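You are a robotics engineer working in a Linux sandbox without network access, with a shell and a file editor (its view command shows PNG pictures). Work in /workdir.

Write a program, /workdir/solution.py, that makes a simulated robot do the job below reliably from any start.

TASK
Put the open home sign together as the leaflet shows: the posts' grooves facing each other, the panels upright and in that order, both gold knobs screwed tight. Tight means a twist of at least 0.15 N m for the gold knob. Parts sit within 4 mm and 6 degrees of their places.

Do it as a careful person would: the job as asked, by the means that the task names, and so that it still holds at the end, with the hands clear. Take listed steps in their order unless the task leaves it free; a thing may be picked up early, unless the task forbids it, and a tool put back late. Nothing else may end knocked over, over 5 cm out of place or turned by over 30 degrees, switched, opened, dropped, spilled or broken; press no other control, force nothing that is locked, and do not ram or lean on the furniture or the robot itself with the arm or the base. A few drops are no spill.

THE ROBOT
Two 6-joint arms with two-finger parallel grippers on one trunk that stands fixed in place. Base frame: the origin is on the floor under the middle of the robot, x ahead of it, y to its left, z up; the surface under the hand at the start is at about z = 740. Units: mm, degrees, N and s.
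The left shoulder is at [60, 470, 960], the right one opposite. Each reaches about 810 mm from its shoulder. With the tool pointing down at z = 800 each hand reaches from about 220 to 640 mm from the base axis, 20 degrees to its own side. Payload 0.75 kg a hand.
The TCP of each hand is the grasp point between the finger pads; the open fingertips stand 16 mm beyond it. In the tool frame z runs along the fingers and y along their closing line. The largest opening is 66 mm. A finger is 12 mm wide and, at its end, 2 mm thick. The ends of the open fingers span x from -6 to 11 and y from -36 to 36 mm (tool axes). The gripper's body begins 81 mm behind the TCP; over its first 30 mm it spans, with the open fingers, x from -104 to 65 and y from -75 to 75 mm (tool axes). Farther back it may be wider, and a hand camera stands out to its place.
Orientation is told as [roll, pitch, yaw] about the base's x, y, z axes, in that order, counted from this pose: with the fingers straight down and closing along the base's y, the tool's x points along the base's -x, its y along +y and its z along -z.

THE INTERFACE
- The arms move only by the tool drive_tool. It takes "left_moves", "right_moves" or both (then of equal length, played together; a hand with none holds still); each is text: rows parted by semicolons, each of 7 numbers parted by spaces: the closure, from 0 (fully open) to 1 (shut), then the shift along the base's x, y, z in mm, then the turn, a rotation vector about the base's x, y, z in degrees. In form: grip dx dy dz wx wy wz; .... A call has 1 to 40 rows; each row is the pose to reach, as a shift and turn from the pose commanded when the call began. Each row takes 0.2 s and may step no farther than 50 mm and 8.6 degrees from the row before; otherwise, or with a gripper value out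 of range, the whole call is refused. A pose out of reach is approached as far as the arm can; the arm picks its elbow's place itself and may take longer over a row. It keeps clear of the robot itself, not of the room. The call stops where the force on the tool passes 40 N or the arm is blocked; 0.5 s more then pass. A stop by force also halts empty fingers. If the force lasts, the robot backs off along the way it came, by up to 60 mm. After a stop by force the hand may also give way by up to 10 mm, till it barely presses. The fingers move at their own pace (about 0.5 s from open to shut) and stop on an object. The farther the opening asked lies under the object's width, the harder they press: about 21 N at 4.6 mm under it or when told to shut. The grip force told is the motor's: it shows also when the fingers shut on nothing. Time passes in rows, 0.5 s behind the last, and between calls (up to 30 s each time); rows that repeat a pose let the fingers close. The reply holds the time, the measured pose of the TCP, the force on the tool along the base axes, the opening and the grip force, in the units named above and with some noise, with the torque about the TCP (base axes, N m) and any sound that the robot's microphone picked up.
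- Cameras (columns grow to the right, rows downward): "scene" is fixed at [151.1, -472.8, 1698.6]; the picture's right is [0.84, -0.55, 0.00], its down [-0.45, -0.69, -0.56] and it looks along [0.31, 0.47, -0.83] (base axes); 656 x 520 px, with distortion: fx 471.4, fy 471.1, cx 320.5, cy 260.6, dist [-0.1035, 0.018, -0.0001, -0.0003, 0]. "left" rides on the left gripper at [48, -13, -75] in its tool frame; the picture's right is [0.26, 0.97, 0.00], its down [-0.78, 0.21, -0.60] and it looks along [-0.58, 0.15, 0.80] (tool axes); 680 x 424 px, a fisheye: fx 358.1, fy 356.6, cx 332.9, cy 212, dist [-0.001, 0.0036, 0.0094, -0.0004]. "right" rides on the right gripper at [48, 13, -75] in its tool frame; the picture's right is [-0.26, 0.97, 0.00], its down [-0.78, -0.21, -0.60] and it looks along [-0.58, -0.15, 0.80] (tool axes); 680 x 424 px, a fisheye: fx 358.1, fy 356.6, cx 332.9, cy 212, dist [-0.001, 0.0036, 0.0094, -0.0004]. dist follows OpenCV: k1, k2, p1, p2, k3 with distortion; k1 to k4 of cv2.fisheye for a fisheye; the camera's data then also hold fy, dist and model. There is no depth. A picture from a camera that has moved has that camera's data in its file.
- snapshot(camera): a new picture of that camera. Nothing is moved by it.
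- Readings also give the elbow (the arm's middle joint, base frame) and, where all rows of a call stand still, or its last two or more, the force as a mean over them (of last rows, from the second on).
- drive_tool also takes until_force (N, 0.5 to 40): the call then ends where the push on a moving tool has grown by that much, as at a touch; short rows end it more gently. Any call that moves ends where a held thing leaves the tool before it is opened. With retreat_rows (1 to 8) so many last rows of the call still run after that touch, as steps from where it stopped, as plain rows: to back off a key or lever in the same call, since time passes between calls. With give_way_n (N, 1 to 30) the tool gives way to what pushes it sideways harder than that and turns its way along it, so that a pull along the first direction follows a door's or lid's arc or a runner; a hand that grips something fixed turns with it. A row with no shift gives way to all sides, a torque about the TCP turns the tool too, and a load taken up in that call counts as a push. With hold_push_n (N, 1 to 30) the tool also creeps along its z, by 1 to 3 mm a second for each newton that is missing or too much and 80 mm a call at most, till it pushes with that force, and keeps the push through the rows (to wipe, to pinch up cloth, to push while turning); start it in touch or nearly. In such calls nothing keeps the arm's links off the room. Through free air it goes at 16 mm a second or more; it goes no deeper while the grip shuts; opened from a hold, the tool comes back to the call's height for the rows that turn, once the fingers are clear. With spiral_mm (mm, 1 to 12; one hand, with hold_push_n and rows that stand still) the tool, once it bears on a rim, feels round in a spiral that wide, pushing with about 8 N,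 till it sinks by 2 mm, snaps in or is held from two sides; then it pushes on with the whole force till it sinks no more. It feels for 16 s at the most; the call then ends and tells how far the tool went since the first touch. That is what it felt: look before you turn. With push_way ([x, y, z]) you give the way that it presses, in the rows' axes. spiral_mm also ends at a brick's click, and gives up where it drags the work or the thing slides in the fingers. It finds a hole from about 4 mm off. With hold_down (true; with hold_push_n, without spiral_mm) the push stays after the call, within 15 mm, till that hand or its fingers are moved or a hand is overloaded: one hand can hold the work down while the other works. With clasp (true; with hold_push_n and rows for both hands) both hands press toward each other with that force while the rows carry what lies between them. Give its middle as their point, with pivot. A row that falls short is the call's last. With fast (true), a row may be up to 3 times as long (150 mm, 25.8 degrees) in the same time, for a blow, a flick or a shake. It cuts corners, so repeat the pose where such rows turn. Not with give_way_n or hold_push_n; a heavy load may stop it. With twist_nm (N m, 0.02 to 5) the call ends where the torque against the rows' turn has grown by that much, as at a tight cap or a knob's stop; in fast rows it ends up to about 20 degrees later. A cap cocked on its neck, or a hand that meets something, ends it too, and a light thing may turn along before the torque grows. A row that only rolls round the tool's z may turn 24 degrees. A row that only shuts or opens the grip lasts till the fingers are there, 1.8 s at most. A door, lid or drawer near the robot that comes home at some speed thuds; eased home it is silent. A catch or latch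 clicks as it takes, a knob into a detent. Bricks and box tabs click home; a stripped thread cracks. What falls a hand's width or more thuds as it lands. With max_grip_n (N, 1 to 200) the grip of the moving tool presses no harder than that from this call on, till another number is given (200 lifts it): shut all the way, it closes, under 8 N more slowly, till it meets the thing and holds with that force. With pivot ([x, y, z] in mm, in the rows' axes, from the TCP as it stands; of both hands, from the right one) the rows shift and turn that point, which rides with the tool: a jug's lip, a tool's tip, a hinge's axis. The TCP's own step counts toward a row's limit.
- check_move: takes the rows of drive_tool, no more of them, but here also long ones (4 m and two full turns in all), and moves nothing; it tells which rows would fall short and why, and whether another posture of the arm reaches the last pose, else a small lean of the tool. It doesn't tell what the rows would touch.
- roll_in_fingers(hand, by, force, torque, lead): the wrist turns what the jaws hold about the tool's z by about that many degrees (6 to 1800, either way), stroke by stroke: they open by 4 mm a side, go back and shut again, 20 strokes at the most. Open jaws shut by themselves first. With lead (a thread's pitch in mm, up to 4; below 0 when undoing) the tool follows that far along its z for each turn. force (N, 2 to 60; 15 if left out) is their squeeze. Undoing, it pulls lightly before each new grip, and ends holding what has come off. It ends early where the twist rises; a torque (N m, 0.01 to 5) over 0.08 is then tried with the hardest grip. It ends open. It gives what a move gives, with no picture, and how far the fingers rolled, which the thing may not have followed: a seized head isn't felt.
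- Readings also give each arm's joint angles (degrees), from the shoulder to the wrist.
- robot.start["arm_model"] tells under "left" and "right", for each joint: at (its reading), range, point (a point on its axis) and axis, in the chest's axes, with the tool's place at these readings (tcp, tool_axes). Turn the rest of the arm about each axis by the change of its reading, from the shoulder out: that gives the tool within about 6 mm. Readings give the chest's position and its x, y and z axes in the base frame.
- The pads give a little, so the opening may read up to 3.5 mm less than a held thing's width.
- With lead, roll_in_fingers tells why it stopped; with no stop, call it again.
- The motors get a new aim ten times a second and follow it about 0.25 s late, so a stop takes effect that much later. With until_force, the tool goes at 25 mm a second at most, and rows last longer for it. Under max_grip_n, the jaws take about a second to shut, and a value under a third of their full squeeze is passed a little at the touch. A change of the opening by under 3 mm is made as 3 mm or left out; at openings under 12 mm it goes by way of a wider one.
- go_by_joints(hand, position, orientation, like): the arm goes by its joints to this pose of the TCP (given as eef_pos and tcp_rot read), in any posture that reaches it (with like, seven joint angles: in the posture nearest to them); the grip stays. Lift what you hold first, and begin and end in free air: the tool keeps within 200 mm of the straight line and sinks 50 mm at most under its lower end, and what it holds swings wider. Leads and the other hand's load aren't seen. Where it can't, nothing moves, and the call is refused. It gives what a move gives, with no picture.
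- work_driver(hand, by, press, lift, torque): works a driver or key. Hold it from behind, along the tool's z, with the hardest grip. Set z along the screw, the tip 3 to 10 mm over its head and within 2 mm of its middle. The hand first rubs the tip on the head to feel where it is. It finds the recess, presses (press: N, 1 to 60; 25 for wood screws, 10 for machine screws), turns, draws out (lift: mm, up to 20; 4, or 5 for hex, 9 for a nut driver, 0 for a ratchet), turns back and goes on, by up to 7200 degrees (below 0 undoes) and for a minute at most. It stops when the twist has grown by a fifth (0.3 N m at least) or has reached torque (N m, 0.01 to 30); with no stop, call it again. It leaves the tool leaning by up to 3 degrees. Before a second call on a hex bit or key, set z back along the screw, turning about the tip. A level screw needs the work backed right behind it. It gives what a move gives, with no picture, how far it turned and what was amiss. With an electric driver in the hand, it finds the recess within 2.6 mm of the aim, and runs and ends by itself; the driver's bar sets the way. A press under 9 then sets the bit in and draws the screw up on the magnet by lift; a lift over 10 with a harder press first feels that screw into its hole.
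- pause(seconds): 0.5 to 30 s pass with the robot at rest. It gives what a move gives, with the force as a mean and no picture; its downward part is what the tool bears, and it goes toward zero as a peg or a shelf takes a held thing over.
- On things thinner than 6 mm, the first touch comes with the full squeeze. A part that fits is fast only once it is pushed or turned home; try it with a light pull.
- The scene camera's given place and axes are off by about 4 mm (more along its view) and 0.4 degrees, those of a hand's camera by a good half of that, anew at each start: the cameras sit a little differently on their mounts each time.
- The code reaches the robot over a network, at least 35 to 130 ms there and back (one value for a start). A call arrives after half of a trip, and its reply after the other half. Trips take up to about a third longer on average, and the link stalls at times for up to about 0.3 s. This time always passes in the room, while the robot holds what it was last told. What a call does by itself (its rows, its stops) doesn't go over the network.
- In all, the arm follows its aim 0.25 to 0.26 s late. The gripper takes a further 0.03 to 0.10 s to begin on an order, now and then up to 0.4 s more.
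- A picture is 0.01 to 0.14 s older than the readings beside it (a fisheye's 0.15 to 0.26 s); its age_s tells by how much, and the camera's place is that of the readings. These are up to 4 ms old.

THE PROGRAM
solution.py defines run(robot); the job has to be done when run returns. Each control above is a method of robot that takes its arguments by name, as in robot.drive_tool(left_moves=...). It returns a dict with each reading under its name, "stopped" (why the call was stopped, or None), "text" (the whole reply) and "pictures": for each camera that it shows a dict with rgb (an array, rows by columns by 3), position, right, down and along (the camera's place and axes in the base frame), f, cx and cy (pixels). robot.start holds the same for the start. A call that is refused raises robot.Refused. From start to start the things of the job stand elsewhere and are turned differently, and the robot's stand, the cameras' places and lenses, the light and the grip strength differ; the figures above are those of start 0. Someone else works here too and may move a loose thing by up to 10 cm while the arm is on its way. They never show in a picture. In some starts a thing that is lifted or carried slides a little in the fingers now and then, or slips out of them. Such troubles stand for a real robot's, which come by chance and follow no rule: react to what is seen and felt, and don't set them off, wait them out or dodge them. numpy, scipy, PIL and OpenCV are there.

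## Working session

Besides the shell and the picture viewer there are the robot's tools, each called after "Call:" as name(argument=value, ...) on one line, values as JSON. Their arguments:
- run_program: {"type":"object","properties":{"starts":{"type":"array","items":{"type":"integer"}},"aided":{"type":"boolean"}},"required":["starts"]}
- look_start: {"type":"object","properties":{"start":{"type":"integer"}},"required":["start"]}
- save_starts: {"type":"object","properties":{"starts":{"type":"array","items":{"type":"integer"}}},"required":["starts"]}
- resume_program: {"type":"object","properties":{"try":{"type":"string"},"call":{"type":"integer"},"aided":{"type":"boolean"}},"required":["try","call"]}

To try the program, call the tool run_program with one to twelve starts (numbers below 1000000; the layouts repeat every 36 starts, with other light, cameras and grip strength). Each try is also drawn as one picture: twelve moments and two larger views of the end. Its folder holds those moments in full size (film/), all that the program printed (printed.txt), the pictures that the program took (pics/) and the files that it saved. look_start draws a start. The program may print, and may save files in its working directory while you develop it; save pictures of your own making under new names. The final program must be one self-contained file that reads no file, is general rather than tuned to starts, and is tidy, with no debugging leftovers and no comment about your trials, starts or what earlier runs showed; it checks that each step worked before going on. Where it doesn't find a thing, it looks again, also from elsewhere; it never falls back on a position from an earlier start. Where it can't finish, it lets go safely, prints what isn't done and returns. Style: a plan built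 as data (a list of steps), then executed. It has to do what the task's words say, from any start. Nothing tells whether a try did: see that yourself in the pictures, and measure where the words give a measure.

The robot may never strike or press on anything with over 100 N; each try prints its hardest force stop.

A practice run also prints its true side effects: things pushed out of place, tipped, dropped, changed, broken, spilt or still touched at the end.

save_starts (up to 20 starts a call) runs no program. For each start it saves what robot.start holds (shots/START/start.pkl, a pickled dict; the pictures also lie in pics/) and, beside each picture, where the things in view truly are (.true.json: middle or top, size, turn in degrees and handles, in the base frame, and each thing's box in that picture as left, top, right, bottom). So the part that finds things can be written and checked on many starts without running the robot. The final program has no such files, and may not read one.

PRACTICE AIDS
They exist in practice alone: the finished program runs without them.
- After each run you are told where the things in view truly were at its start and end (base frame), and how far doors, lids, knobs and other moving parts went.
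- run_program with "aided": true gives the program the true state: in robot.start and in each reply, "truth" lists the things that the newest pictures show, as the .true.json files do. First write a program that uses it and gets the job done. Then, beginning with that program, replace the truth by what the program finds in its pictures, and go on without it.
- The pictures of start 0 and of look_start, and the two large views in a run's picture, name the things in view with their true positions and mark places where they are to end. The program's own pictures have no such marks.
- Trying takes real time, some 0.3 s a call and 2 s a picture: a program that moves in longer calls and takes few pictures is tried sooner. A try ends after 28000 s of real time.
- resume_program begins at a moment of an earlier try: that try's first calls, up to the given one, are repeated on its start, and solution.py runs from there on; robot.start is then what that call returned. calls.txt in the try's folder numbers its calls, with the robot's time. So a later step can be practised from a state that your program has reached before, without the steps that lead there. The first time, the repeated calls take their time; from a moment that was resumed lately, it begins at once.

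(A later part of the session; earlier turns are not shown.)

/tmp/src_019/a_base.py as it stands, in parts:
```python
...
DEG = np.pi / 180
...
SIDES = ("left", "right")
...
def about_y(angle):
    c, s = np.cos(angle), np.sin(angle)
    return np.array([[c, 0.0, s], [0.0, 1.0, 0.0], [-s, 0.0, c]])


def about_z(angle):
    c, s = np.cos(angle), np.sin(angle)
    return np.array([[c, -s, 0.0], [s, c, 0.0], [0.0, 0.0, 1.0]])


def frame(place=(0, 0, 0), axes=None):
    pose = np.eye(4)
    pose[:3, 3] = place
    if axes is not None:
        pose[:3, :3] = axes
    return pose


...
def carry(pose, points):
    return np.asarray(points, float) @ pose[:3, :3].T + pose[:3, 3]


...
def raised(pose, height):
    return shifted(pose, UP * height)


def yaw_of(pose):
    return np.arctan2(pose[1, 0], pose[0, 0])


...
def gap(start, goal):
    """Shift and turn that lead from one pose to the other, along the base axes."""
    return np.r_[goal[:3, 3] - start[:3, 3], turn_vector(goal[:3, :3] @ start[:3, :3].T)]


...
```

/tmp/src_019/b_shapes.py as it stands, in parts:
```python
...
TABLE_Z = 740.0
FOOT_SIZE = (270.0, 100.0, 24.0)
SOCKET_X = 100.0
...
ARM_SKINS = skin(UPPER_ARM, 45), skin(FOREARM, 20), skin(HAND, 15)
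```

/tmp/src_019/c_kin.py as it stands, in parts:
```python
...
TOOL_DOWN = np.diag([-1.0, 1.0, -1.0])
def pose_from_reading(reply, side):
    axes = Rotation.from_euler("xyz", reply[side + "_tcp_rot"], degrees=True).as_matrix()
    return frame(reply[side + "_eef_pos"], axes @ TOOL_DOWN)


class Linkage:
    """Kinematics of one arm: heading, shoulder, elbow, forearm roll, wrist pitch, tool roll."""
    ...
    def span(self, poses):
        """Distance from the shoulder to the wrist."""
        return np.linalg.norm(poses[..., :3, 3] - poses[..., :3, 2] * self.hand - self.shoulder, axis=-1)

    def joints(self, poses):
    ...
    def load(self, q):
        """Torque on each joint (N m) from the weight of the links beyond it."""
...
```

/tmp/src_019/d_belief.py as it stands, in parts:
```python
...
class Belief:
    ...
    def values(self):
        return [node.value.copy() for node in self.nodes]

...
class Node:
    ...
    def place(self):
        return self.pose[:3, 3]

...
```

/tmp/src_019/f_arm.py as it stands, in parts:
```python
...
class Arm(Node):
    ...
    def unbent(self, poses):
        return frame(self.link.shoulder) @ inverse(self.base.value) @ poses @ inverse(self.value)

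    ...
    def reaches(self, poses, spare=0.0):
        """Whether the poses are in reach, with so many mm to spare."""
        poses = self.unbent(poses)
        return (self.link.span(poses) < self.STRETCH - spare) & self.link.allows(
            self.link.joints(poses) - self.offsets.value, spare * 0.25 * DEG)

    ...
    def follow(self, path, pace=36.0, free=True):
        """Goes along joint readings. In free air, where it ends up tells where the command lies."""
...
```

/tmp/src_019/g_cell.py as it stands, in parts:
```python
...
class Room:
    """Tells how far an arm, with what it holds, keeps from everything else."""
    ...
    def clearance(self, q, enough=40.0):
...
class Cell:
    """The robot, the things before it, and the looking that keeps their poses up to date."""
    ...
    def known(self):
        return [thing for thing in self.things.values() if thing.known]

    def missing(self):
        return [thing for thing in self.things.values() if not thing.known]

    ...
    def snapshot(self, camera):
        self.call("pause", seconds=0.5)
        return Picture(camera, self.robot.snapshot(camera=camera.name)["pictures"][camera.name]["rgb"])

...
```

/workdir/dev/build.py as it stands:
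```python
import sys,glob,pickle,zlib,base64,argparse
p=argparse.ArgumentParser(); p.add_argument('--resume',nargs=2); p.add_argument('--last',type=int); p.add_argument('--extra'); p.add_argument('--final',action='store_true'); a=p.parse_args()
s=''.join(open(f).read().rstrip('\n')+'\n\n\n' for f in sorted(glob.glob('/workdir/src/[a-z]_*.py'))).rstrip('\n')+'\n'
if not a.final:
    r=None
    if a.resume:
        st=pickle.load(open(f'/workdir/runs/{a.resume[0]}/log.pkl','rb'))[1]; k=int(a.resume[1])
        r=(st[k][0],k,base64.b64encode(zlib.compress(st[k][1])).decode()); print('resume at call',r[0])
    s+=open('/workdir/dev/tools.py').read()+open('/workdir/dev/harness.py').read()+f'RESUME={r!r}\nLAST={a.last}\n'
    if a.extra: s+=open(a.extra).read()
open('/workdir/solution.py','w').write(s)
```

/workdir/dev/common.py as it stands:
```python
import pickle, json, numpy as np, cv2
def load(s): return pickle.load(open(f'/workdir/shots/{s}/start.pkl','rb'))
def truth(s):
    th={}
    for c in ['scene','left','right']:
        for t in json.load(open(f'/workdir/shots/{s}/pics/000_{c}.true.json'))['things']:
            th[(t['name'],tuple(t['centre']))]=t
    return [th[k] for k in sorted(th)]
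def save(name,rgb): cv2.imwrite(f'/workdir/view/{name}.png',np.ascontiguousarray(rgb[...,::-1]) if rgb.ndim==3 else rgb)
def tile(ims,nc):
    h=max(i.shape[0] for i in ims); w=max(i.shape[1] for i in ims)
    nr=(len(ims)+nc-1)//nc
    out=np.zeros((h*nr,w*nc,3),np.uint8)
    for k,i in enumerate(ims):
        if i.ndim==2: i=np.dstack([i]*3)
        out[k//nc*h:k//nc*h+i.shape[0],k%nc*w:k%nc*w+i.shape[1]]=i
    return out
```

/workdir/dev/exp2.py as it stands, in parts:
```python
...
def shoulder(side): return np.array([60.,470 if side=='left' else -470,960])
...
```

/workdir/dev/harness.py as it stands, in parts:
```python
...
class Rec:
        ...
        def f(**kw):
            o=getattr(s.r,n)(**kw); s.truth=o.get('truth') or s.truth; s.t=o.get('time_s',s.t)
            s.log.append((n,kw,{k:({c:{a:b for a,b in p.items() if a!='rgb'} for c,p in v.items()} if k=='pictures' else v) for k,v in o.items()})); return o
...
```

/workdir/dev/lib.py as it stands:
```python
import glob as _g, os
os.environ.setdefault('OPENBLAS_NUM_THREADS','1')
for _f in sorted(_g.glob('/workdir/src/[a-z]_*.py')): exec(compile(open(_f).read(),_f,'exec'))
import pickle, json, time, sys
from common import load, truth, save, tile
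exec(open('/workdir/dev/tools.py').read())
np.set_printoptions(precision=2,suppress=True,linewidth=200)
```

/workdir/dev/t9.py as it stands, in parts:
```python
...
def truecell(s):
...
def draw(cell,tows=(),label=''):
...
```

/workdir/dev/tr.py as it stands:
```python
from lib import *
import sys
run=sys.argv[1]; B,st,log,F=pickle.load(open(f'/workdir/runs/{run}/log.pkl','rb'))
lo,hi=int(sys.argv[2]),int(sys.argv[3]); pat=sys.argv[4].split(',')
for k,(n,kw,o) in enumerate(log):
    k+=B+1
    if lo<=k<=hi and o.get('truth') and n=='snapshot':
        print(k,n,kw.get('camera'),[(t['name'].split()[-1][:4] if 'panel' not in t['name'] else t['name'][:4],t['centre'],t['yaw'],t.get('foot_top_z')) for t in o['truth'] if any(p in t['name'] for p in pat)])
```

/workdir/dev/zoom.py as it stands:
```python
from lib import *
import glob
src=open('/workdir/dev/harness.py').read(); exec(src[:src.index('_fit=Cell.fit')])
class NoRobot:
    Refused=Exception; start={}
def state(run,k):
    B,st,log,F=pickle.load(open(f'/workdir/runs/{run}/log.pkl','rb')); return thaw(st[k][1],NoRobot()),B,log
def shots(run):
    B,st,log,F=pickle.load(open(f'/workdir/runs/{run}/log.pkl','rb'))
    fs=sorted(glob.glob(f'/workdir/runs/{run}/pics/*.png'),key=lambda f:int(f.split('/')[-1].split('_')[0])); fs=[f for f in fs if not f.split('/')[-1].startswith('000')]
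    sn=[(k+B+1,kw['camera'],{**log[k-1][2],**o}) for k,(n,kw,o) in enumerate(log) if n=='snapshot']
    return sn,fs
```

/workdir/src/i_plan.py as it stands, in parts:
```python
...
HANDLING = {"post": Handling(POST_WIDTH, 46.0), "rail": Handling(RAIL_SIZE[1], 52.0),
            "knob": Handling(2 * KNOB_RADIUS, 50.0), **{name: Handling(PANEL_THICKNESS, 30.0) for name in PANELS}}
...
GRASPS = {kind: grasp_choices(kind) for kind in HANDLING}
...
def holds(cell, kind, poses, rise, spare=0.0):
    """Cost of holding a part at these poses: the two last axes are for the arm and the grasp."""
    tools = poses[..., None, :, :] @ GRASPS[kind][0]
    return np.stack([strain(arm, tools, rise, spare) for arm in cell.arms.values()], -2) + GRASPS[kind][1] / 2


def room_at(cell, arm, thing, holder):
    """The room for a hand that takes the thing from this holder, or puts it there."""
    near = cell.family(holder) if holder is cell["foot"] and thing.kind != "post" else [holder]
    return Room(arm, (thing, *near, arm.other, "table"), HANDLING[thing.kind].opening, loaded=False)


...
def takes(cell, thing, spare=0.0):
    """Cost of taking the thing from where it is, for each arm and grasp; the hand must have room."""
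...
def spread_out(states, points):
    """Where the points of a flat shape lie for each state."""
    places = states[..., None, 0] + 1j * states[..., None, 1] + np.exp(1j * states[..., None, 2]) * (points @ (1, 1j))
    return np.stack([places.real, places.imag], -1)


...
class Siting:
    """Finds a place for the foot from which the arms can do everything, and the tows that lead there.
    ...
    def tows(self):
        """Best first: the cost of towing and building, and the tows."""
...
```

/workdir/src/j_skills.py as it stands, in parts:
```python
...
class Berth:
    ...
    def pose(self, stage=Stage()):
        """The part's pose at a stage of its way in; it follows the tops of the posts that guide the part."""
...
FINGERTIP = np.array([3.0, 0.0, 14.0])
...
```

View /workdir/view/s.png

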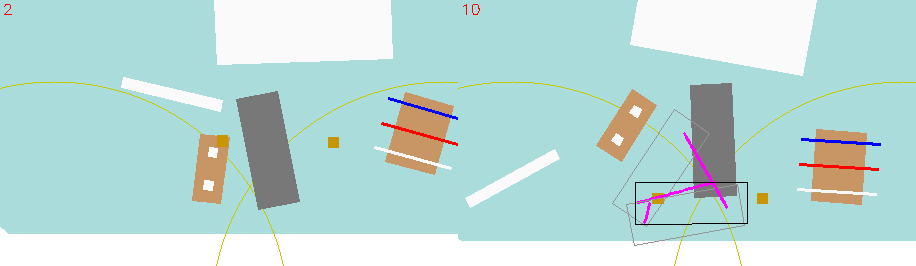

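```bash
cd /workdir/dev && cat > t17.py <<'E'
from zoom import *
cell,B,log=state('020_start10',1)
S=Siting(cell); R=S.tows()
for c,t in R[:36:4]: print(round(c,1),[(x.arm.side[0],int(x.end),np.round(x.states[0]/(1,1,DEG)),np.round(x.states[-1]/(1,1,DEG))) for x in t])
tow=R[0][1][0]
arm, room = tow.arm, Room(tow.arm, (cell["foot"], tow.arm.other, "table"), 0.0)
pins = spread_out(tow.states, np.array([(tow.end * SOCKET_X, 0)]))[:, 0]
print(pins[[0,-1]],np.linalg.norm(pins-arm.link.shoulder[:2],axis=1))
heading = np.arctan2(*(pins[0] - arm.link.shoulder[:2])[::-1])
for tilt, yaw, skew in itertools.product((0, 8, 16,24), range(0, 360, 90), (0,)):
    lean = about_z(heading) @ about_y(-tilt * DEG) @ about_z(-heading)
    poses = np.array([frame((*pin, TABLE_Z + FOOT_SIZE[2] - 13), lean @ about_z(state[2] + (yaw + skew) * DEG) @ TOOL_DOWN) for pin, state in zip(pins, tow.states)]) @ frame(-FINGERTIP)
    print(tilt,yaw,arm.reaches(poses, 4).all(),arm.link.span(arm.unbent(poses)).max(), min(room.clearance(arm.joints(p),35) for p in poses))
cell,B,log=state('020_start2',1)
th=cell['rail']; print(th.place,yaw_of(th.pose)/DEG)
h=holds(cell,'rail',th.pose,25); print(h.min(1))
arm=cell.arms['left']; room=room_at(cell,arm,th,None)
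for k in np.flatnonzero(np.isfinite(h[0])): 
    tool=th.pose@GRASPS['rail'][0][k]; print(k,round(h[0,k],1),round(np.arccos(-tool[2,2])/DEG),round(room.clearance(arm.joints(tool),40),1), end=' | ')
E
python t17.py
```

```text
11.3 [('l', 1, array([ 483.,  -12., -178.]), array([416., 113., 146.])), ('l', -1, array([416., 113., 146.]), array([304.,  54., 101.])), ('l', 1, array([304.,  54., 101.]), array([333.,  39.,  90.]))]
11.6 [('l', 1, array([ 483.,  -12., -178.]), array([397., 150., 140.])), ('l', -1, array([397., 150., 140.]), array([318.,  40.,  96.])), ('l', 1, array([318.,  40.,  96.]), array([339.,  40.,  88.]))]
12.0 [('l', 1, array([ 483.,  -12., -178.]), array([407., 131., 143.])), ('l', -1, array([407., 131., 143.]), array([315.,  83., 105.])), ('l', 1, array([315.,  83., 105.]), array([351.,  65.,  92.])), ('r', -1, array([351.,  65.,  92.]), array([335.,  39.,  87.]))]
12.1 [('l', 1, array([ 483.,  -12., -178.]), array([407., 131., 143.])), ('l', -1, array([407., 131., 143.]), array([291.,  62.,  95.])), ('l', 1, array([291.,  62.,  95.]), array([316.,  38.,  85.])), ('r', -1, array([316.,  38.,  85.]), array([330.,  39.,  91.]))]
12.2 [('l', 1, array([ 483.,  -12., -178.]), array([397., 150., 140.])), ('l', -1, array([397., 150., 140.]), array([318.,  40.,  96.])), ('l', 1, array([318.,  40.,  96.]), array([331.,  46.,  91.]))]
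12.3 [('l', 1, array([ 483.,  -12., -178.]), array([397., 150., 140.])), ('l', -1, array([397., 150., 140.]), array([318.,  40.,  96.])), ('l', 1, array([318.,  40.,  96.]), array([338.,  49.,  88.]))]
12.4 [('l', 1, array([ 483.,  -12., -178.]), array([397., 150., 140.])), ('l', -1, array([397., 150., 140.]), array([322.,  48.,  99.]))]
12.6 [('l', 1, array([ 483.,  -12., -178.]), array([397., 150., 140.])), ('l', -1, array([397., 150., 140.]), array([327.,  56., 101.]))]
13.1 [('l', 1, array([ 483.,  -12., -178.]), array([407., 131., 143.])), ('l', -1, array([407., 131., 143.]), array([336.,  41., 103.]))]
[[383.  -16.7]
 [333.3 168.8]] [584.1 572.7 561.4 550.1 538.8 527.6 516.3 505.2 494.  482.9 471.9 460.9 449.9 439.  428.2 417.4 406.7]
0 0 True 586.6366289639526 -9.199011065439365
0 90 False 590.7521348556904 -10.332018421806822
0 180 False 589.7330713800717 -8.992875307529118
0 270 True 585.6104038394529 -8.744371583767759
8 0 True 556.8778142001064 -9.09007460708196
8 90 True 560.9564462909892 -10.411667355344491
8 180 True 559.9460835752207 -9.07446986527765
8 270 True 555.8600379808759 -8.632502197166232
16 0 False 527.7464622562487 -8.997291426163585
16 90 True 531.6958344240999 -10.292304175435035
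16 180 True 530.716748105538 -9.16377201747099
16 270 True 526.7600353099725 -8.530977174157627
24 0 False 499.9678101572518 -8.922471357841474
24 90 False 503.6817985940845 -10.163131252097998
24 180 False 502.7599242046932 -9.259032885265697
24 270 False 499.0390749678573 -8.441776595304376
[593.7 187.  740. ] -103.46067477754897
[inf inf]
```

```bash
cd /workdir/dev && cat > t18.py <<'E'
from t9 import *
for s in range(36):
    cell=truecell(s)
    out=[]
    for th in cell.known():
        if th.kind in HANDLING:
            c=takes(cell,th,3.0)
            if c.min()>1.5: out.append((th.name,np.round(th.place[:2]).tolist(),round(yaw_of(th.pose)/DEG),np.round(c.min(1),1).tolist()))
    print(s,[t.name for t in cell.missing()],out, [ (round(t.place[0]),round(t.place[1])) for t in cell.known() if t.kind=='rail'])
E
python t18.py
```

```text
0 [] [] [(580, 424)]
1 [] [] [(395, 483)]
2 [] [('rail', [594.0, 179.0], -103, [inf, inf])] [(594, 179)]
3 [] [] [(531, 386)]
4 [] [('first knob', [648.0, -44.0], -31, [inf, inf])] [(564, 430)]
5 [] [] [(595, 421)]
6 [] [] [(476, 475)]
7 [] [] [(382, 337)]
8 [] [] [(410, 442)]
9 [] [] [(404, 406)]
10 [] [] [(397, 463)]
11 [] [] [(507, 447)]
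12 [] [] [(444, 293)]
13 [] [] [(409, 338)]
14 [] [] [(490, 374)]
15 [] [] [(433, 428)]
16 [] [] [(527, 412)]
17 [] [('first knob', [566.0, 147.0], 111, [inf, inf])] [(507, 409)]
18 [] [] [(501, 319)]
19 [] [] [(459, 465)]
20 ['stand', 'white panel', 'blue panel', 'red panel'] [] [(581, 478)]
21 [] [] [(487, 334)]
22 [] [] [(347, 329)]
23 [] [] [(432, 420)]
24 [] [] [(462, 307)]
25 [] [('blue panel', [579.0, -184.0], -64, [inf, inf])] [(604, 281)]
26 [] [] [(443, 317)]
27 [] [] [(428, 356)]
28 [] [] [(550, 218)]
29 [] [] [(433, 517)]
30 [] [] [(515, 378)]
31 [] [] [(473, 439)]
32 [] [] [(436, 311)]
33 [] [] [(385, 396)]
34 [] [('first knob', [635.0, 62.0], 179, [2.6, inf])] [(397, 316)]
35 [] [] [(382, 455)]
```

```bash
cd /workdir/dev && cat > t19.py <<'E'
from t9 import *
ims=[]
for s,name in ((2,'rail'),(4,'first knob'),(17,'first knob'),(25,'blue panel'),(34,'first knob'),(20,'rail')):
    cell=truecell(s); th=cell[name]; G=GRASPS[th.kind][0]; tools=th.pose@G
    print(s,name,'hand',cell.arms['left'].link.hand, cell.arms['left'].link.upper,cell.arms['left'].link.fore)
    for arm in cell.arms.values():
        sp=np.maximum(arm.link.span(tools),arm.link.span(raised(tools,25))); room=room_at(cell,arm,th,th.parent)
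        for k in np.argsort(sp)[:4]:
            if sp[k]<610: print('  ',arm,round(sp[k]),'tilt',round(np.arccos(-tools[k][2,2])/DEG),np.round(arm.joints(tools[k])/DEG),arm.reaches(tools[k]),round(room.clearance(arm.joints(tools[k]),40),1),'low',round(carry(tools[k],ARM_SKINS[2])[:,2].min()-740))
    ims.append(draw(cell,(),str(s)))
save('s',tile(ims,3))
E
python t19.py
```

```text
2 rail hand 199.7180262269783 305.80212556488226 299.9824161513471
   left arm 587 tilt 30 [-16.  68.  40. -31.  74. -83.] False 40 low 44
   left arm 587 tilt 30 [-16.  68.  39. -31.  74.  96.] False 40 low 48
   left arm 588 tilt 40 [-13.  70.  39. -42.  75. 102.] False 40 low 32
   left arm 588 tilt 40 [-15.  70.  39. -42.  75. 101.] False 40 low 32
4 first knob hand 199.72648797793445 305.8633845362992 300.1123789516187
   right arm 571 tilt 52 [ 38.  68.  51. -35.  12.  40.] False 1.1 low 8
   right arm 574 tilt 52 [ 32.  69.  48.  48.  18. -57.] False 15.6 low 8
   right arm 591 tilt 52 [ 43.  74.  37. -52.  34.  69.] False -1.1 low 8
   right arm 592 tilt 42 [ 38.  72.  36. -11.  31.  16.] False 9.4 low 26
17 first knob hand 199.7263628067161 305.8660818070549 299.9790159327815
   left arm 446 tilt 52 [ -34.   47.   96.  166.   16. -170.] False -13.6 low 8
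   left arm 454 tilt 52 [ -27.   48.   94. -124.   21.  140.] True -13.6 low 8
   left arm 463 tilt 52 [ -41.   49.   91.  107.   26. -130.] True -6.8 low 8
   left arm 466 tilt 42 [-34.  46.  91.  72.   3. -75.] False -8.6 low 26
25 blue panel hand 199.71935309328435 305.84139680559923 300.03814757460424
   right arm 595 tilt 30 [ 23.  64.  35.  30.  83. -97.] True 35.9 low 105
   right arm 595 tilt 30 [22. 65. 35. 30. 84. 82.] True 33.2 low 101
   right arm 595 tilt 20 [25. 63. 35. 20. 83. 87.] True 33.2 low 127
   right arm 596 tilt 20 [24. 63. 35. 20. 83. 85.] True 33.2 low 127
34 first knob hand 199.72415978043318 305.814241002606 299.9694317759728
   left arm 549 tilt 52 [-34.  63.  61. -53.   7.  57.] False 4.0 low 8
   left arm 555 tilt 52 [-40.  64.  59.  65.  16. -75.] True 4.9 low 8
   left arm 568 tilt 52 [-28.  67.  52. -63.  29.  81.] False 16.5 low 8
   left arm 570 tilt 42 [-34.  65.  51. -12.  23.  16.] True 4.2 low 26
20 rail hand 199.72668825172062 305.89203977874286 299.94107754690754
   left arm 497 tilt 30 [ 16.  48.  81. -37.  56. -70.] True 40 low 44
   left arm 497 tilt 30 [ 15.  48.  81. -37.  56. 109.] True 40 low 48
   left arm 498 tilt 40 [ 19.  50.  81. -48.  60. 119.] True 40 low 32
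   left arm 498 tilt 30 [ 14.  48.  81. -38.  55. -71.] True 40 low 44
```

View /workdir/view/s.png

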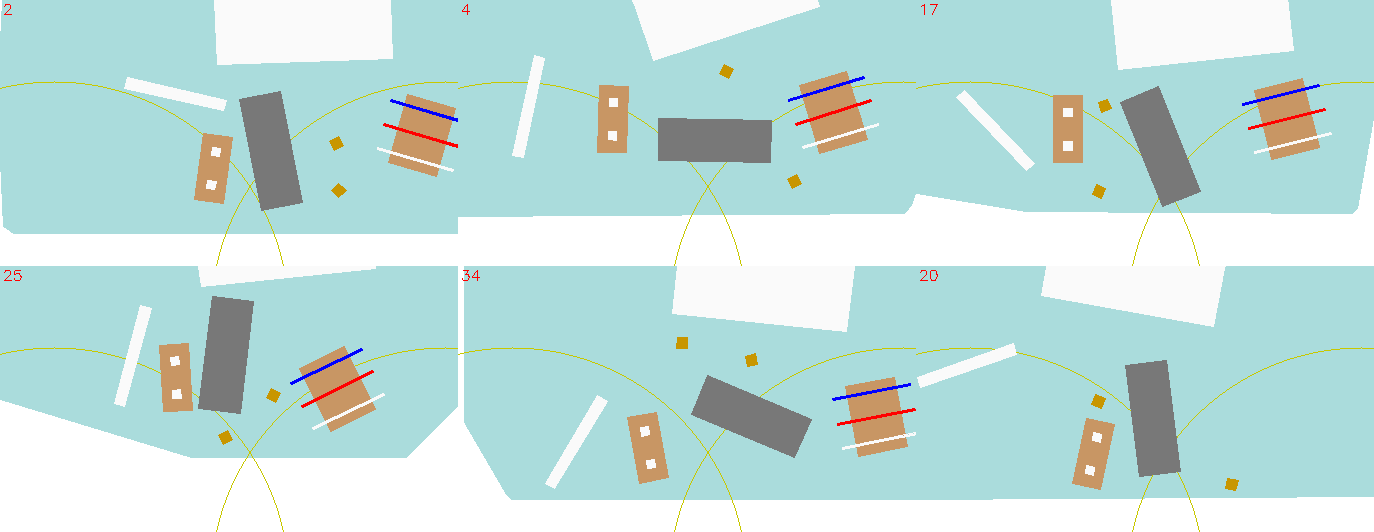

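```bash
cd /workdir/dev && python - <<'E'
from lib import *
st=load(2)
for side in SIDES:
    m=st['arm_model'][side]; print(side,m['at'],m['range'])
    L=Linkage(st,side); print(L.joints(pose_from_reading(st,side))/DEG, st[side+'_joint angles'], L.bend/DEG)
E
grep -h "out of reach" -r /workdir/runs/0*/calls.txt | cut -c1-250 | head -5; ls /workdir/runs/020_start4; tail -30 /workdir/runs/019_start4/notes.txt | cut -c1-160 | head -5; grep -h "move first knob\|move second knob" /workdir/runs/0{18,19,20}_start4/notes.txt
```

```text
left [61.5, 22.64, 0.0, 61.85, 0.0, 96.3, 61.23] [[-175.0, 175.0], [-104.0, 70.0], [0.0, 0.0], [2.0, 178.0], [-175.0, 175.0], [-105.0, 126.0], [-175.0, 175.0]]
[-61.53  22.62  61.91   0.07  96.23 -61.32] [61.5, 22.6, 0.0, 61.9, 0.0, 96.3, 61.2] 11.232954978824589
right [40.49, 6.79, 0.0, 88.81, -0.01, 85.27, 40.27] [[-175.0, 175.0], [-104.0, 70.0], [0.0, 0.0], [2.0, 178.0], [-175.0, 175.0], [-105.0, 126.0], [-175.0, 175.0]]
[40.5   6.74 88.85 -0.07 85.25 40.3 ] [40.5, 6.8, 0.0, 88.8, 0.0, 85.3, 40.3] 11.215372814464395
calls.txt
film
film.png
log.pkl
notes.txt
o004_scene.jpg
o007_left.jpg
o010_left.jpg
o013_left.jpg
o016_left.jpg
o019_left.jpg
o024_right.jpg
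o027_right.jpg
o030_right.jpg
o033_right.jpg
o036_right.jpg
o041_left.jpg
o056_left.jpg
o060_right.jpg
o063_right.jpg
o081_right.jpg
o085_left.jpg
o095_left.jpg
o100_right.jpg
o103_right.jpg
o113_right.jpg
o121_right.jpg
o125_left.jpg
o133_left.jpg
o137_right.jpg
o140_right.jpg
o148_right.jpg
o151_right.jpg
o162_right.jpg
o170_right.jpg
o174_right.jpg
o177_right.jpg
o186_right.jpg
o190_left.jpg
o193_left.jpg
o196_left.jpg
o199_left.jpg
o214_left.jpg
pics
printed.txt
solution.py
[286] aimed [[-0.6 -0.3  4.2] [-0.4 -0.3  4.4]]
[293] jolted blue panel Match(points=65, share=0.13846153846153847) Match(points=77, share=0.8831168831168831) [ 9.8  0.6 -0.8 -0.4 10.1  0. ]
[293] left err 1.7,-1.3,0.1 zspan 100.5/101 True
[293] astray left [second post] seen 8
[293] sunk [[  1.9   8.9  17.3] [  1.1  12.1 -18.1]]grep: /workdir/runs/018_start4/notes.txt: No such file or directory
```

```bash
cd /workdir && cat > /tmp/x1.py <<'E'
def run(robot):
    cell=Cell(robot); arm=cell.arms['right']
    def to(qd,label):
        q=np.array(qd,float)*DEG
        try: arm.follow([q])
        except Trouble as t: print('TROUBLE',t)
        r=robot.pause(seconds=0.5)
        print(label,'span %.1f'%arm.link.span(arm.link.pose(q)),'cmd',arm.command/DEG,'miss',(arm.q-q)/DEG,'mm',gap(arm.link.pose(q),arm.link.pose(arm.q))[:3],r['right_joint angles'])
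    to([-10,20,70,0,60,0],'a')
    for e in (45,32,27,23,19,16): to([-10,50,e,0,70,0],'stretch')
    for s in (60,65,67,68,69,70,71): to([-10,s,32,0,25,0],'shoulder')
    for p in (14,10,6,3): to([-10,62,45,15,p,0],'pitch')
    to([-10,62,45,-15,8,20],'pitch')
    to([-10,62,45,0,30,0],'pitch')
    # parking postures
    to([-10,-10,90,0,90,0],'park')
    for h in (-60,-100,-140): to([h,-10,90,0,90,0],'park'); robot.snapshot(camera='scene')
E
python dev/build.py --extra /tmp/x1.py
```

```text
(no output)
```

Call:
run_program(starts=[8], aided=true)

```text
start 8: the program ran to its end; ended at 80 s after 51 calls; force stops 0; side effects: none; picture: runs/021_start8/film.png
truly, at the start (base frame, mm): black sign foot middle [511.0, 111.0, 752.0], turned 129.0 degrees; white grooved post middle [488.0, 322.0, 833.0], turned -89.0 degrees; white grooved post middle [568.0, 323.0, 833.0], turned -89.0 degrees; white times panel middle [473.0, -202.0, 764.0], turned -115.0 degrees; blue sale panel middle [582.0, -252.0, 782.0], turned -115.0 degrees; red open home panel middle [528.0, -227.0, 766.0], turned -115.0 degrees; white top rail middle [410.0, 442.0, 746.0], turned -11.0 degrees; gold knob middle [300.0, 64.0, 754.0], turned 84.0 degrees; gold knob middle [353.0, 147.0, 754.0], turned 165.0 degrees; post block middle [528.0, 323.0, 754.0], turned -89.0 degrees; panel stand middle [528.0, -227.0, 749.0], turned -115.0 degrees
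truly, at the end (base frame, mm): black sign foot middle [511.0, 111.0, 752.0], turned 129.0 degrees; white grooved post middle [488.0, 322.0, 833.0], turned -89.0 degrees; white grooved post middle [568.0, 323.0, 833.0], turned -89.0 degrees; white times panel middle [473.0, -202.0, 764.0], turned -115.0 degrees; blue sale panel middle [582.0, -252.0, 782.0], turned -115.0 degrees; red open home panel middle [528.0, -227.0, 766.0], turned -115.0 degrees; white top rail middle [410.0, 442.0, 746.0], turned -11.0 degrees; gold knob middle [300.0, 64.0, 754.0], turned 84.0 degrees; gold knob middle [353.0, 147.0, 754.0], turned 165.0 degrees; post block middle [528.0, 323.0, 754.0], turned -89.0 degrees
 -0.4 -0.2] mm [0.5 0.4 0.3] [-10.0, 64.9, 0.0, 32.4, 0.1, 24.5, -0.2]
shoulder span 595.9 cmd [-10.   65.4  31.6   0.1  24.9  -0.1] miss [ 0.  -0.4  0.4  0.5 -0.2 -0.4] mm [0.1 1.  2.7] [-10.0, 66.6, 0.0, 32.3, 0.4, 24.9, -0.4]
shoulder span 595.9 cmd [-10.   66.4  31.6   0.   25.   -0. ] miss [ 0.  -0.4  0.4  0.1 -0.2 -0.1] mm [0.2 0.7 2.6] [-10.0, 67.5, 0.0, 32.7, 0.2, 24.6, -0.4]
shoulder span 595.9 cmd [-10.   67.4  31.7  -0.1  24.9   0.1] miss [ 0.  -0.3  0.7 -0.4 -0.4  0.5] mm [-0.7 -0.2 -0.4] [-10.0, 68.7, 0.0, 32.7, -0.4, 24.6, 0.4]
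shoulder span 595.9 cmd [-10.   68.5  31.5  -0.3  25.1   0.3] miss [ 0.   0.  -0.2 -1.1  0.4  0.9] mm [-0.4 -1.   0.1] [-10.0, 70.0, 0.0, 32.0, -1.0, 25.3, 0.8]
shoulder span 595.9 cmd [-10.   69.3  31.7  -0.1  25.    0.1] miss [ 0.  -0.6  0.5 -0.5  0.   0.5] mm [-0.2 -0.5  4. ] [-10.0, 70.4, 0.0, 32.5, -0.6, 25.0, 0.5]
pitch span 579.7 cmd [-10.   60.6  44.5  15.2  14.   -0.1] miss [ 0.   0.4 -0.1  0.7  0.  -0.4] mm [-0.   1.2 -3.9] [-10.0, 62.3, 0.0, 45.0, 15.8, 13.8, -1.0]
pitch span 579.7 cmd [-10.   60.6  44.6  15.3  10.   -0.3] miss [ 0.   0.2  0.1  0.9 -0.1 -1. ] mm [-0.2  0.7 -3. ] [-10.0, 62.2, 0.0, 45.0, 16.4, 10.0, -1.4]
pitch span 579.7 cmd [-10.   60.5  44.5  14.9   6.    0.1] miss [-0.   0.1 -0.1 -0.2 -0.   0.2] mm [ 0.2 -0.2 -0.1] [-10.0, 62.0, 0.0, 45.0, 14.5, 6.0, 0.4]
pitch span 579.7 cmd [-10.   60.5  44.6  14.7   3.    0.3] miss [-0.  -0.2  0.3 -1.  -0.1  1.2] mm [-0.5 -0.5  0.2] [-10.0, 61.8, 0.0, 45.3, 15.9, 2.9, -0.8]
pitch span 579.7 cmd [-10.   60.5  44.5 -14.9   7.9  19.9] miss [ 0.   0.1 -0.1  0.2 -0.4 -0.2] mm [1.  0.7 1.6] [-10.0, 62.0, 0.0, 45.0, -14.3, 7.7, 19.2]
pitch span 579.7 cmd [-10.   60.5  44.7   0.1  29.9  -0. ] miss [ 0.  -0.   0.4  0.2 -0.3 -0.2] mm [-0.8  0.6 -2. ] [-10.0, 61.9, 0.0, 45.4, 0.1, 29.8, -0.1]
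park span 468.3 cmd [-10.  -10.6  89.5  -0.1  90.    0. ] miss [ 0.1  0.1 -0.2 -0.2  0.1  0.2] mm [ 0.5 -0.4  0.9] [-9.9, -9.9, 0.0, 89.8, -0.3, 90.1, 0.1]
park span 468.3 cmd [-59.9 -10.6  89.7   0.   89.9  -0. ] miss [ 0.2 -0.3  0.3  0.  -0.2 -0.2] mm [0.9 1.5 0. ] [-59.8, -10.3, 0.0, 90.4, 0.0, 89.7, -0.3]
park span 468.3 cmd [-99.9 -10.6  89.6   0.   90.    0. ] miss [ 0.2  0.   0.1 -0.   0.1  0.1] mm [ 1.2  0.6 -1.1] [-99.9, -10.0, 0.0, 90.2, 0.0, 90.1, 0.0]
TROUBLE the right arm stopped: out of reach
park span 468.3 cmd [-100.4  -10.6   89.8    0.1   90.1   -0.1] miss [39.6  0.   0.2  0.1  0.1 -0.1] mm [ 197.9 -114.1   -1.3] [-100.4, -10.0, 0.0, 90.2, 0.1, 90.1, -0.1]
```

```bash
cd /workdir && cut -c1-200 runs/021_start8/printed.txt | head -9; tail -5 runs/021_start8/calls.txt | cut -c1-400; ls runs/021_start8/pics; cd dev; python - <<'E'
from common import *
import glob
fs=sorted(glob.glob('/workdir/runs/021_start8/pics/*scene.png'))
save('s',tile([cv2.imread(f)[...,::-1] for f in fs[-3:-1]],2))
E
```

```text
a span 527.9 cmd [-10.   19.   70.   -0.2  59.6   0.4] miss [ 0.   0.   0.5 -0.2 -0.4  0.4] mm [-0.2 -0.1 -2.9] [-10.0, 20.0, 0.0, 70.5, -0.1, 59.6, 0.3]
stretch span 579.7 cmd [-10.   48.7  44.4  -0.1  70.3   0. ] miss [ 0.   0.1 -0.4 -0.1  0.5  0.1] mm [-0.3 -0.1  1.1] [-10.0, 50.1, 0.0, 44.5, -0.1, 70.6, 0.0]
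stretch span 595.9 cmd [-10.   48.9  30.9   0.   70.5  -0.1] miss [ 0.   0.7 -1.6  0.1  1.2 -0.4] mm [0.3 0.4 0.7] [-10.0, 50.5, 0.0, 30.8, 0.0, 71.0, -0.4]
stretch span 600.1 cmd [-10.   48.4  26.8  -0.   69.9   0. ] miss [ 0.  -0.7  0.8 -0.1 -0.4  0. ] mm [-0.9 -0.1  3.3] [-10.0, 49.3, 0.0, 27.9, -0.2, 69.6, 0.1]
stretch span 602.6 cmd [-10.   48.8  22.4   0.1  70.1  -0.1] miss [ 0.   0.6 -0.5  0.2  0.4 -0.2] mm [ 0.3  0.8 -4.1] [-10.0, 50.6, 0.0, 22.5, 0.2, 70.5, -0.2]
stretch span 604.4 cmd [-10.   48.6  18.4  -0.1  70.1   0. ] miss [ 0.   0.1 -0.5 -0.2  0.2  0. ] mm [-0.2  0.   2.3] [-10.0, 49.8, 0.0, 18.7, -0.1, 70.1, -0.1]
stretch span 605.3 cmd [-10.   48.3  16.7   0.   69.4   0. ] miss [ 0.  -1.2  4.1  0.1 -2.1 -0.1] mm [  0.7   0.3 -10.2] [-10.0, 49.0, 0.0, 19.7, -0.1, 68.1, -0.1]
shoulder span 595.9 cmd [-10.   58.5  31.4  -0.1  25.1   0. ] miss [ 0.1 -0.1 -0.5 -0.2  0.5  0.1] mm [0.  0.4 3.2] [-10.0, 60.0, 0.0, 31.4, 0.1, 25.3, -0.1]
shoulder span 595.9 cmd [-10.   63.5  31.6   0.   24.9  -0.1] miss [ 0.  -0.   0.1  0.2 -0.4 -0.2] mm [0.5 0.4 0.3] [-10.0, 64.9, 0.0, 32.4, 0.1, 24.5, -0.2]
47 77.6 s pause
48 77.7 s snapshot
49 78.4 s drive_tool
50 79.5 s pause
51 79.5 s snapshot
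000_left.json
000_left.png
000_right.json
000_right.png
000_scene.json
000_scene.png
057_scene.json
057_scene.png
060_scene.json
060_scene.png
063_scene.json
063_scene.png
```

View /workdir/view/s.png

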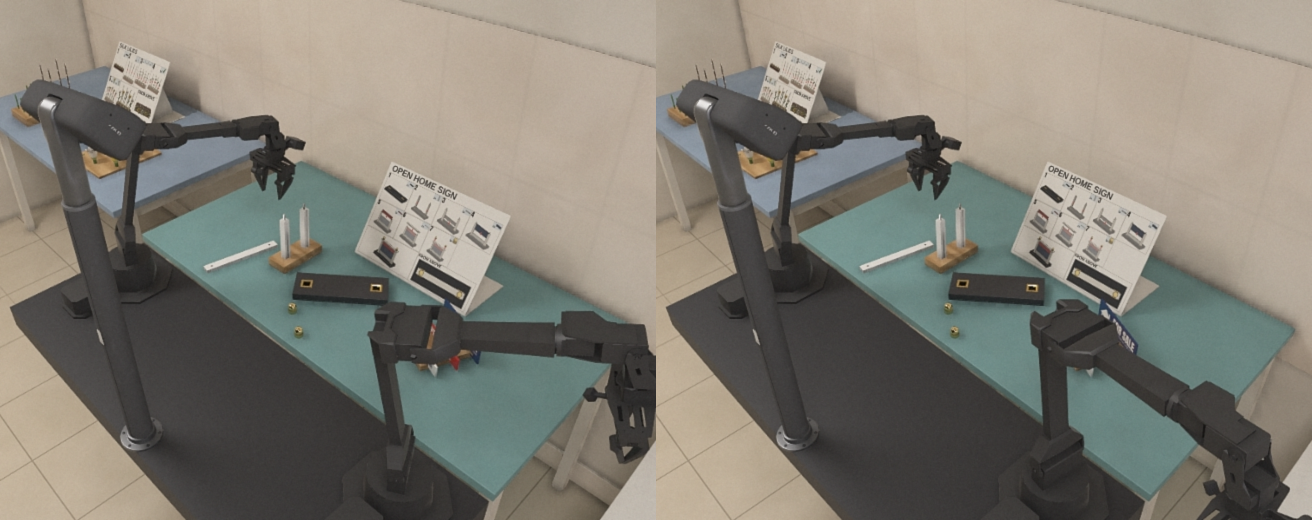

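```bash
cd /workdir && sed -n '/STEP 2/,$p' runs/020_start9/notes.txt | cut -c1-200 | head -40; cat dev/calls.py; python dev/calls.py 020_start9 124 140 left | cut -c1-220
```

```text
[107] STEP 2 lay the rail and the knobs ready
[107] move second knob 6.19 left arm False tilt 15.00 [-1.8  0.  16.3] [490.  30. 740.]
[127] TROUBLE the left arm stopped: stopped in row 1 (left hand): the force on the tool passed its limit at 40 N (the readings are from after the stop); the commanded pose is now the measured one
[134] move second knob 6.19 left arm False tilt 15.00 [-1.8  0.  16.3] [490.  30. 740.]
[148] TROUBLE the left arm stopped: stopped in row 4 (left hand): the force on the tool passed its limit at 40 N (the readings are from after the stop); the commanded pose is now the measured one
[154] move first knob 6.19 left arm False tilt 15.00 [-1.8  0.  16.3] [490.  30. 740.]
[169] TROUBLE the left arm stopped: stopped in row 4 (left hand): the force on the tool passed its limit at 40 N (the readings are from after the stop); the commanded pose is now the measured one
[175] move second knob 6.18 left arm False tilt 15.00 [-1.8  0.  16.3] [490.  30. 740.]
[186] TROUBLE the left arm stopped: stopped in row 1 (left hand): the force on the tool passed its limit at 40 N (the readings are from after the stop); the commanded pose is now the measured one
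from lib import *
run=sys.argv[1]; B,st,log,F=pickle.load(open(f'/workdir/runs/{run}/log.pkl','rb'))
lo,hi,side=int(sys.argv[2]),int(sys.argv[3]),sys.argv[4]
np.set_printoptions(precision=1)
for k,(n,kw,o) in enumerate(log):
    k+=B+1
    if lo<=k<=hi and n!='snapshot':
        rows=kw.get(side+'_moves','').split(';'); last=np.array(rows[-1].split(),float)
        print(k,n[:5],len(rows),last,'pos',o[side+'_eef_pos'],'rot',o[side+'_tcp_rot'],'F',o.get(side+'_mean force',o[side+'_contact_force']),'w',o[side+'_gripper_width'],(o['stopped'] or '')[:150])
124 drive 6 [ 0.2 -0.1  0.3 -0.6  0.   0.1  0.1] pos [309.1, 235.9, 757.7] rot [-3.1, -14.4, 1.8] F [-8.2, 6.1, 17.2] w 50.2 
125 drive 6 [ 0.2 -0.2  0.3 -0.6  0.1  0.   0.1] pos [309.3, 235.9, 757.7] rot [-3.1, -14.5, 2.2] F [-6.4, 2.2, 17.5] w 50.2 
126 drive 6 [ 0.2 -0.2  0.4 -0.6  0.1  0.   0. ] pos [309.2, 235.9, 757.6] rot [-3.0, -14.5, 1.9] F [-7.5, 3.3, 19.8] w 50.0 
127 drive 3 [1. 0. 0. 0. 0. 0. 0.] pos [310.0, 238.2, 757.9] rot [-2.5, -14.4, 1.3] F [-7.99, 5.15, 19.77] w 31.2 stopped in row 1 (left hand): the force on the tool passed its limit at 40 N (the readings are from after 
128 drive 2 [1. 0. 0. 0. 0. 0. 0.] pos [309.9, 237.7, 758.1] rot [-2.7, -14.3, 1.7] F [-0.87, 0.55, 2.43] w 22.2 
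129 drive 3 [0.3 0.  0.  0.  0.  0.  0. ] pos [310.7, 237.2, 758.2] rot [-2.9, -14.6, 2.0] F [1.72, -1.66, 0.96] w 44.2 
130 drive 12 [  0.3 -14.5  -1.5  53.   -0.6  -0.1   0.3] pos [296.0, 235.8, 809.9] rot [-3.0, -14.5, 2.4] F [0.9, -2.0, -0.5] w 44.2 
131 drive 1 [] pos [296.0, 235.8, 809.9] rot [-3.0, -14.5, 2.4] F [1.6, -3.0, -0.8] w 44.2 
132 drive 22 [   0.3 -120.   434.9  236.8   -6.2   11.    56.5] pos [177.1, 665.3, 1047.3] rot [-3.8, -2.0, 59.3] F [-1.1, -1.9, -5.0] w 44.2 
133 pause 1 [] pos [177.1, 665.3, 1047.4] rot [-3.8, -2.0, 59.3] F [-1.11, -2.49, -4.47] w 44.2 
135 drive 22 [   0.3  114.1 -433.8 -223.5    6.2  -10.8  -57. ] pos [291.1, 236.0, 823.7] rot [-3.0, -14.6, 2.0] F [3.6, -5.3, -1.1] w 44.2 
136 drive 3 [0. 0. 0. 0. 0. 0. 0.] pos [290.5, 236.0, 823.3] rot [-3.1, -14.3, 2.0] F [2.6, -3.7, -1.38] w 66.0 
137 pause 1 [] pos [290.5, 236.0, 823.3] rot [-3.1, -14.3, 2.0] F [2.3, -3.6, -1.32] w 66.0 
139 drive 3 [0.2 0.  0.  0.  0.  0.  0. ] pos [291.0, 236.3, 823.4] rot [-3.1, -14.5, 2.1] F [3.59, -4.17, -0.87] w 50.0 
140 drive 9 [  0.2  11.    1.  -43.6   0.2   0.    0.2] pos [299.1, 238.6, 779.1] rot [-2.8, -14.5, 1.9] F [-0.9, 0.5, -0.8] w 50.0 
```

```bash
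cd /workdir && python dev/calls.py 020_start9 108 123 left | cut -c1-170; python dev/tr.py 020_start9 100 135 foot knob | cut -c1-200 | head; sed -n '1,/STEP 2/p' runs/020_start9/notes.txt | cut -c1-200 | tail -14; cd dev; python - <<'E'
from common import *
import glob
fs=sorted(glob.glob('/workdir/runs/020_start9/o*.jpg')); print([f[-14:] for f in fs[-8:]])
fs=[f for f in fs if 108<int(f.split('/')[-1][1:4])<140]
save('s',tile([cv2.resize(cv2.imread(f)[...,::-1],None,fx=.5,fy=.5) for f in fs[:2]],2))
E
```

```text
108 drive 1 [] pos [177.5, 667.2, 1048.1] rot [-3.4, -2.5, 59.5] F [0.1, 1.1, -1.0] w 66.0 
109 drive 22 [   0.   114.  -434.7 -223.4    5.9  -10.8  -57. ] pos [289.1, 236.4, 822.4] rot [-3.2, -14.1, 2.0] F [0.3, -1.5, -1.3] w 66.0 
110 pause 1 [] pos [289.5, 236.5, 822.5] rot [-3.1, -14.2, 2.0] F [0.4, -1.17, -0.37] w 66.0 
112 drive 3 [0.2 0.  0.  0.  0.  0.  0. ] pos [290.0, 236.9, 822.8] rot [-3.1, -14.4, 2.1] F [1.03, -1.14, -0.21] w 50.0 
113 drive 9 [  0.2  12.5   0.5 -42.9   0.2  -0.1   0.3] pos [300.7, 237.3, 779.1] rot [-2.9, -14.4, 2.1] F [-1.0, 0.7, -4.4] w 50.0 
114 drive 8 [  0.2   6.3   0.1 -21.    0.1   0.    0.1] pos [307.0, 237.5, 758.2] rot [-2.8, -14.4, 2.1] F [-0.4, 0.1, -2.6] w 50.0 
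115 drive 6 [ 0.2  1.  -0.1 -2.9 -0.   0.   0. ] pos [307.4, 237.3, 757.7] rot [-2.9, -14.5, 2.3] F [-6.9, 6.4, 9.5] w 50.5 
116 drive 6 [ 0.2  0.3 -0.  -0.6  0.   0.  -0. ] pos [308.4, 236.0, 757.8] rot [-2.9, -14.7, 2.3] F [-2.1, 2.2, 5.0] w 50.0 
117 drive 6 [ 0.2  0.   0.3 -0.6  0.   0.1 -0. ] pos [308.9, 235.7, 757.6] rot [-2.9, -14.4, 1.9] F [-5.5, 5.3, 6.6] w 50.2 
118 drive 6 [ 0.2  0.1  0.1 -0.4 -0.  -0.   0.1] pos [308.8, 235.9, 757.6] rot [-2.9, -14.6, 2.1] F [-4.7, 3.6, 9.1] w 50.2 
119 drive 6 [ 0.2 -0.1  0.4 -0.6  0.   0.1  0. ] pos [308.9, 235.9, 757.7] rot [-3.0, -14.5, 2.2] F [-6.3, 5.1, 10.8] w 50.2 
120 drive 6 [ 0.2 -0.1  0.4 -0.6  0.1  0.  -0.1] pos [309.0, 235.9, 757.6] rot [-2.9, -14.7, 2.5] F [-4.2, 0.8, 13.5] w 50.2 
121 drive 6 [ 0.2 -0.2  0.4 -0.6  0.   0.1 -0.1] pos [309.0, 235.8, 757.6] rot [-3.0, -14.6, 2.2] F [-5.7, 2.8, 17.1] w 50.5 
122 drive 6 [ 0.2 -0.2  0.4 -0.6  0.   0.1  0. ] pos [309.3, 235.8, 757.7] rot [-3.1, -14.7, 2.8] F [-3.9, 1.5, 16.5] w 50.5 
123 drive 6 [ 0.2 -0.2  0.4 -0.6  0.1  0.1 -0.1] pos [308.9, 235.9, 757.6] rot [-2.9, -14.6, 2.0] F [-7.9, 6.0, 14.1] w 50.0 
107 snapshot right [('foot', [349.0, 40.0, 752.0], -86.0, [740.0, 764.0])]
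111 snapshot left [('foot', [349.0, 40.0, 752.0], -86.0, [740.0, 764.0])]
134 snapshot scene [('foot', [349.0, 40.0, 752.0], -86.0, [740.0, 764.0])]
[86] plan inf 6.89 [('right', 1, 108)]
[93] seated [-1.1 -0.7 -1.4]
[94] drag 1.22 [ 0.8 -2.9 -0.6] [-5.6  2.   0.6]
[95] drag 11.08 [ 1.3 -4.7  2.6] [-11.2   5.5  -2.6]
[96] drag 22.37 [ 1.3 -4.8  5. ] [-18.2   8.6  -7.6]
[97] drag 31.67 [ 1.1 -4.2  6.3] [-26.3  10.7 -12.3]
[98] drag 39.75 [ 0.6 -2.2  7. ] [-29.7  12.  -13. ]
[99] drag 52.20 [-0.3  1.3  7.5] [-29.8  10.6 -13.5]
[100] drag 67.75 [-1.2  4.5  7.6] [-26.5   6.6 -13.6]
[101] drag 85.85 [-1.8  6.7  7.9] [-20.8   1.  -13.9]
[107] towed [401.5  50.6 -63.2] [338.4  33.3 -87.8] [344.3  39.5 740. ] -85.82
[107] sited 5.20 5.99
[107] cpu 17 t 232
[107] STEP 2 lay the rail and the knobs ready
['o107_right.jpg', '/o111_left.jpg', 'o134_scene.jpg', '/o138_left.jpg', 'o154_scene.jpg', '/o158_left.jpg', 'o175_scene.jpg', '/o179_left.jpg']
```

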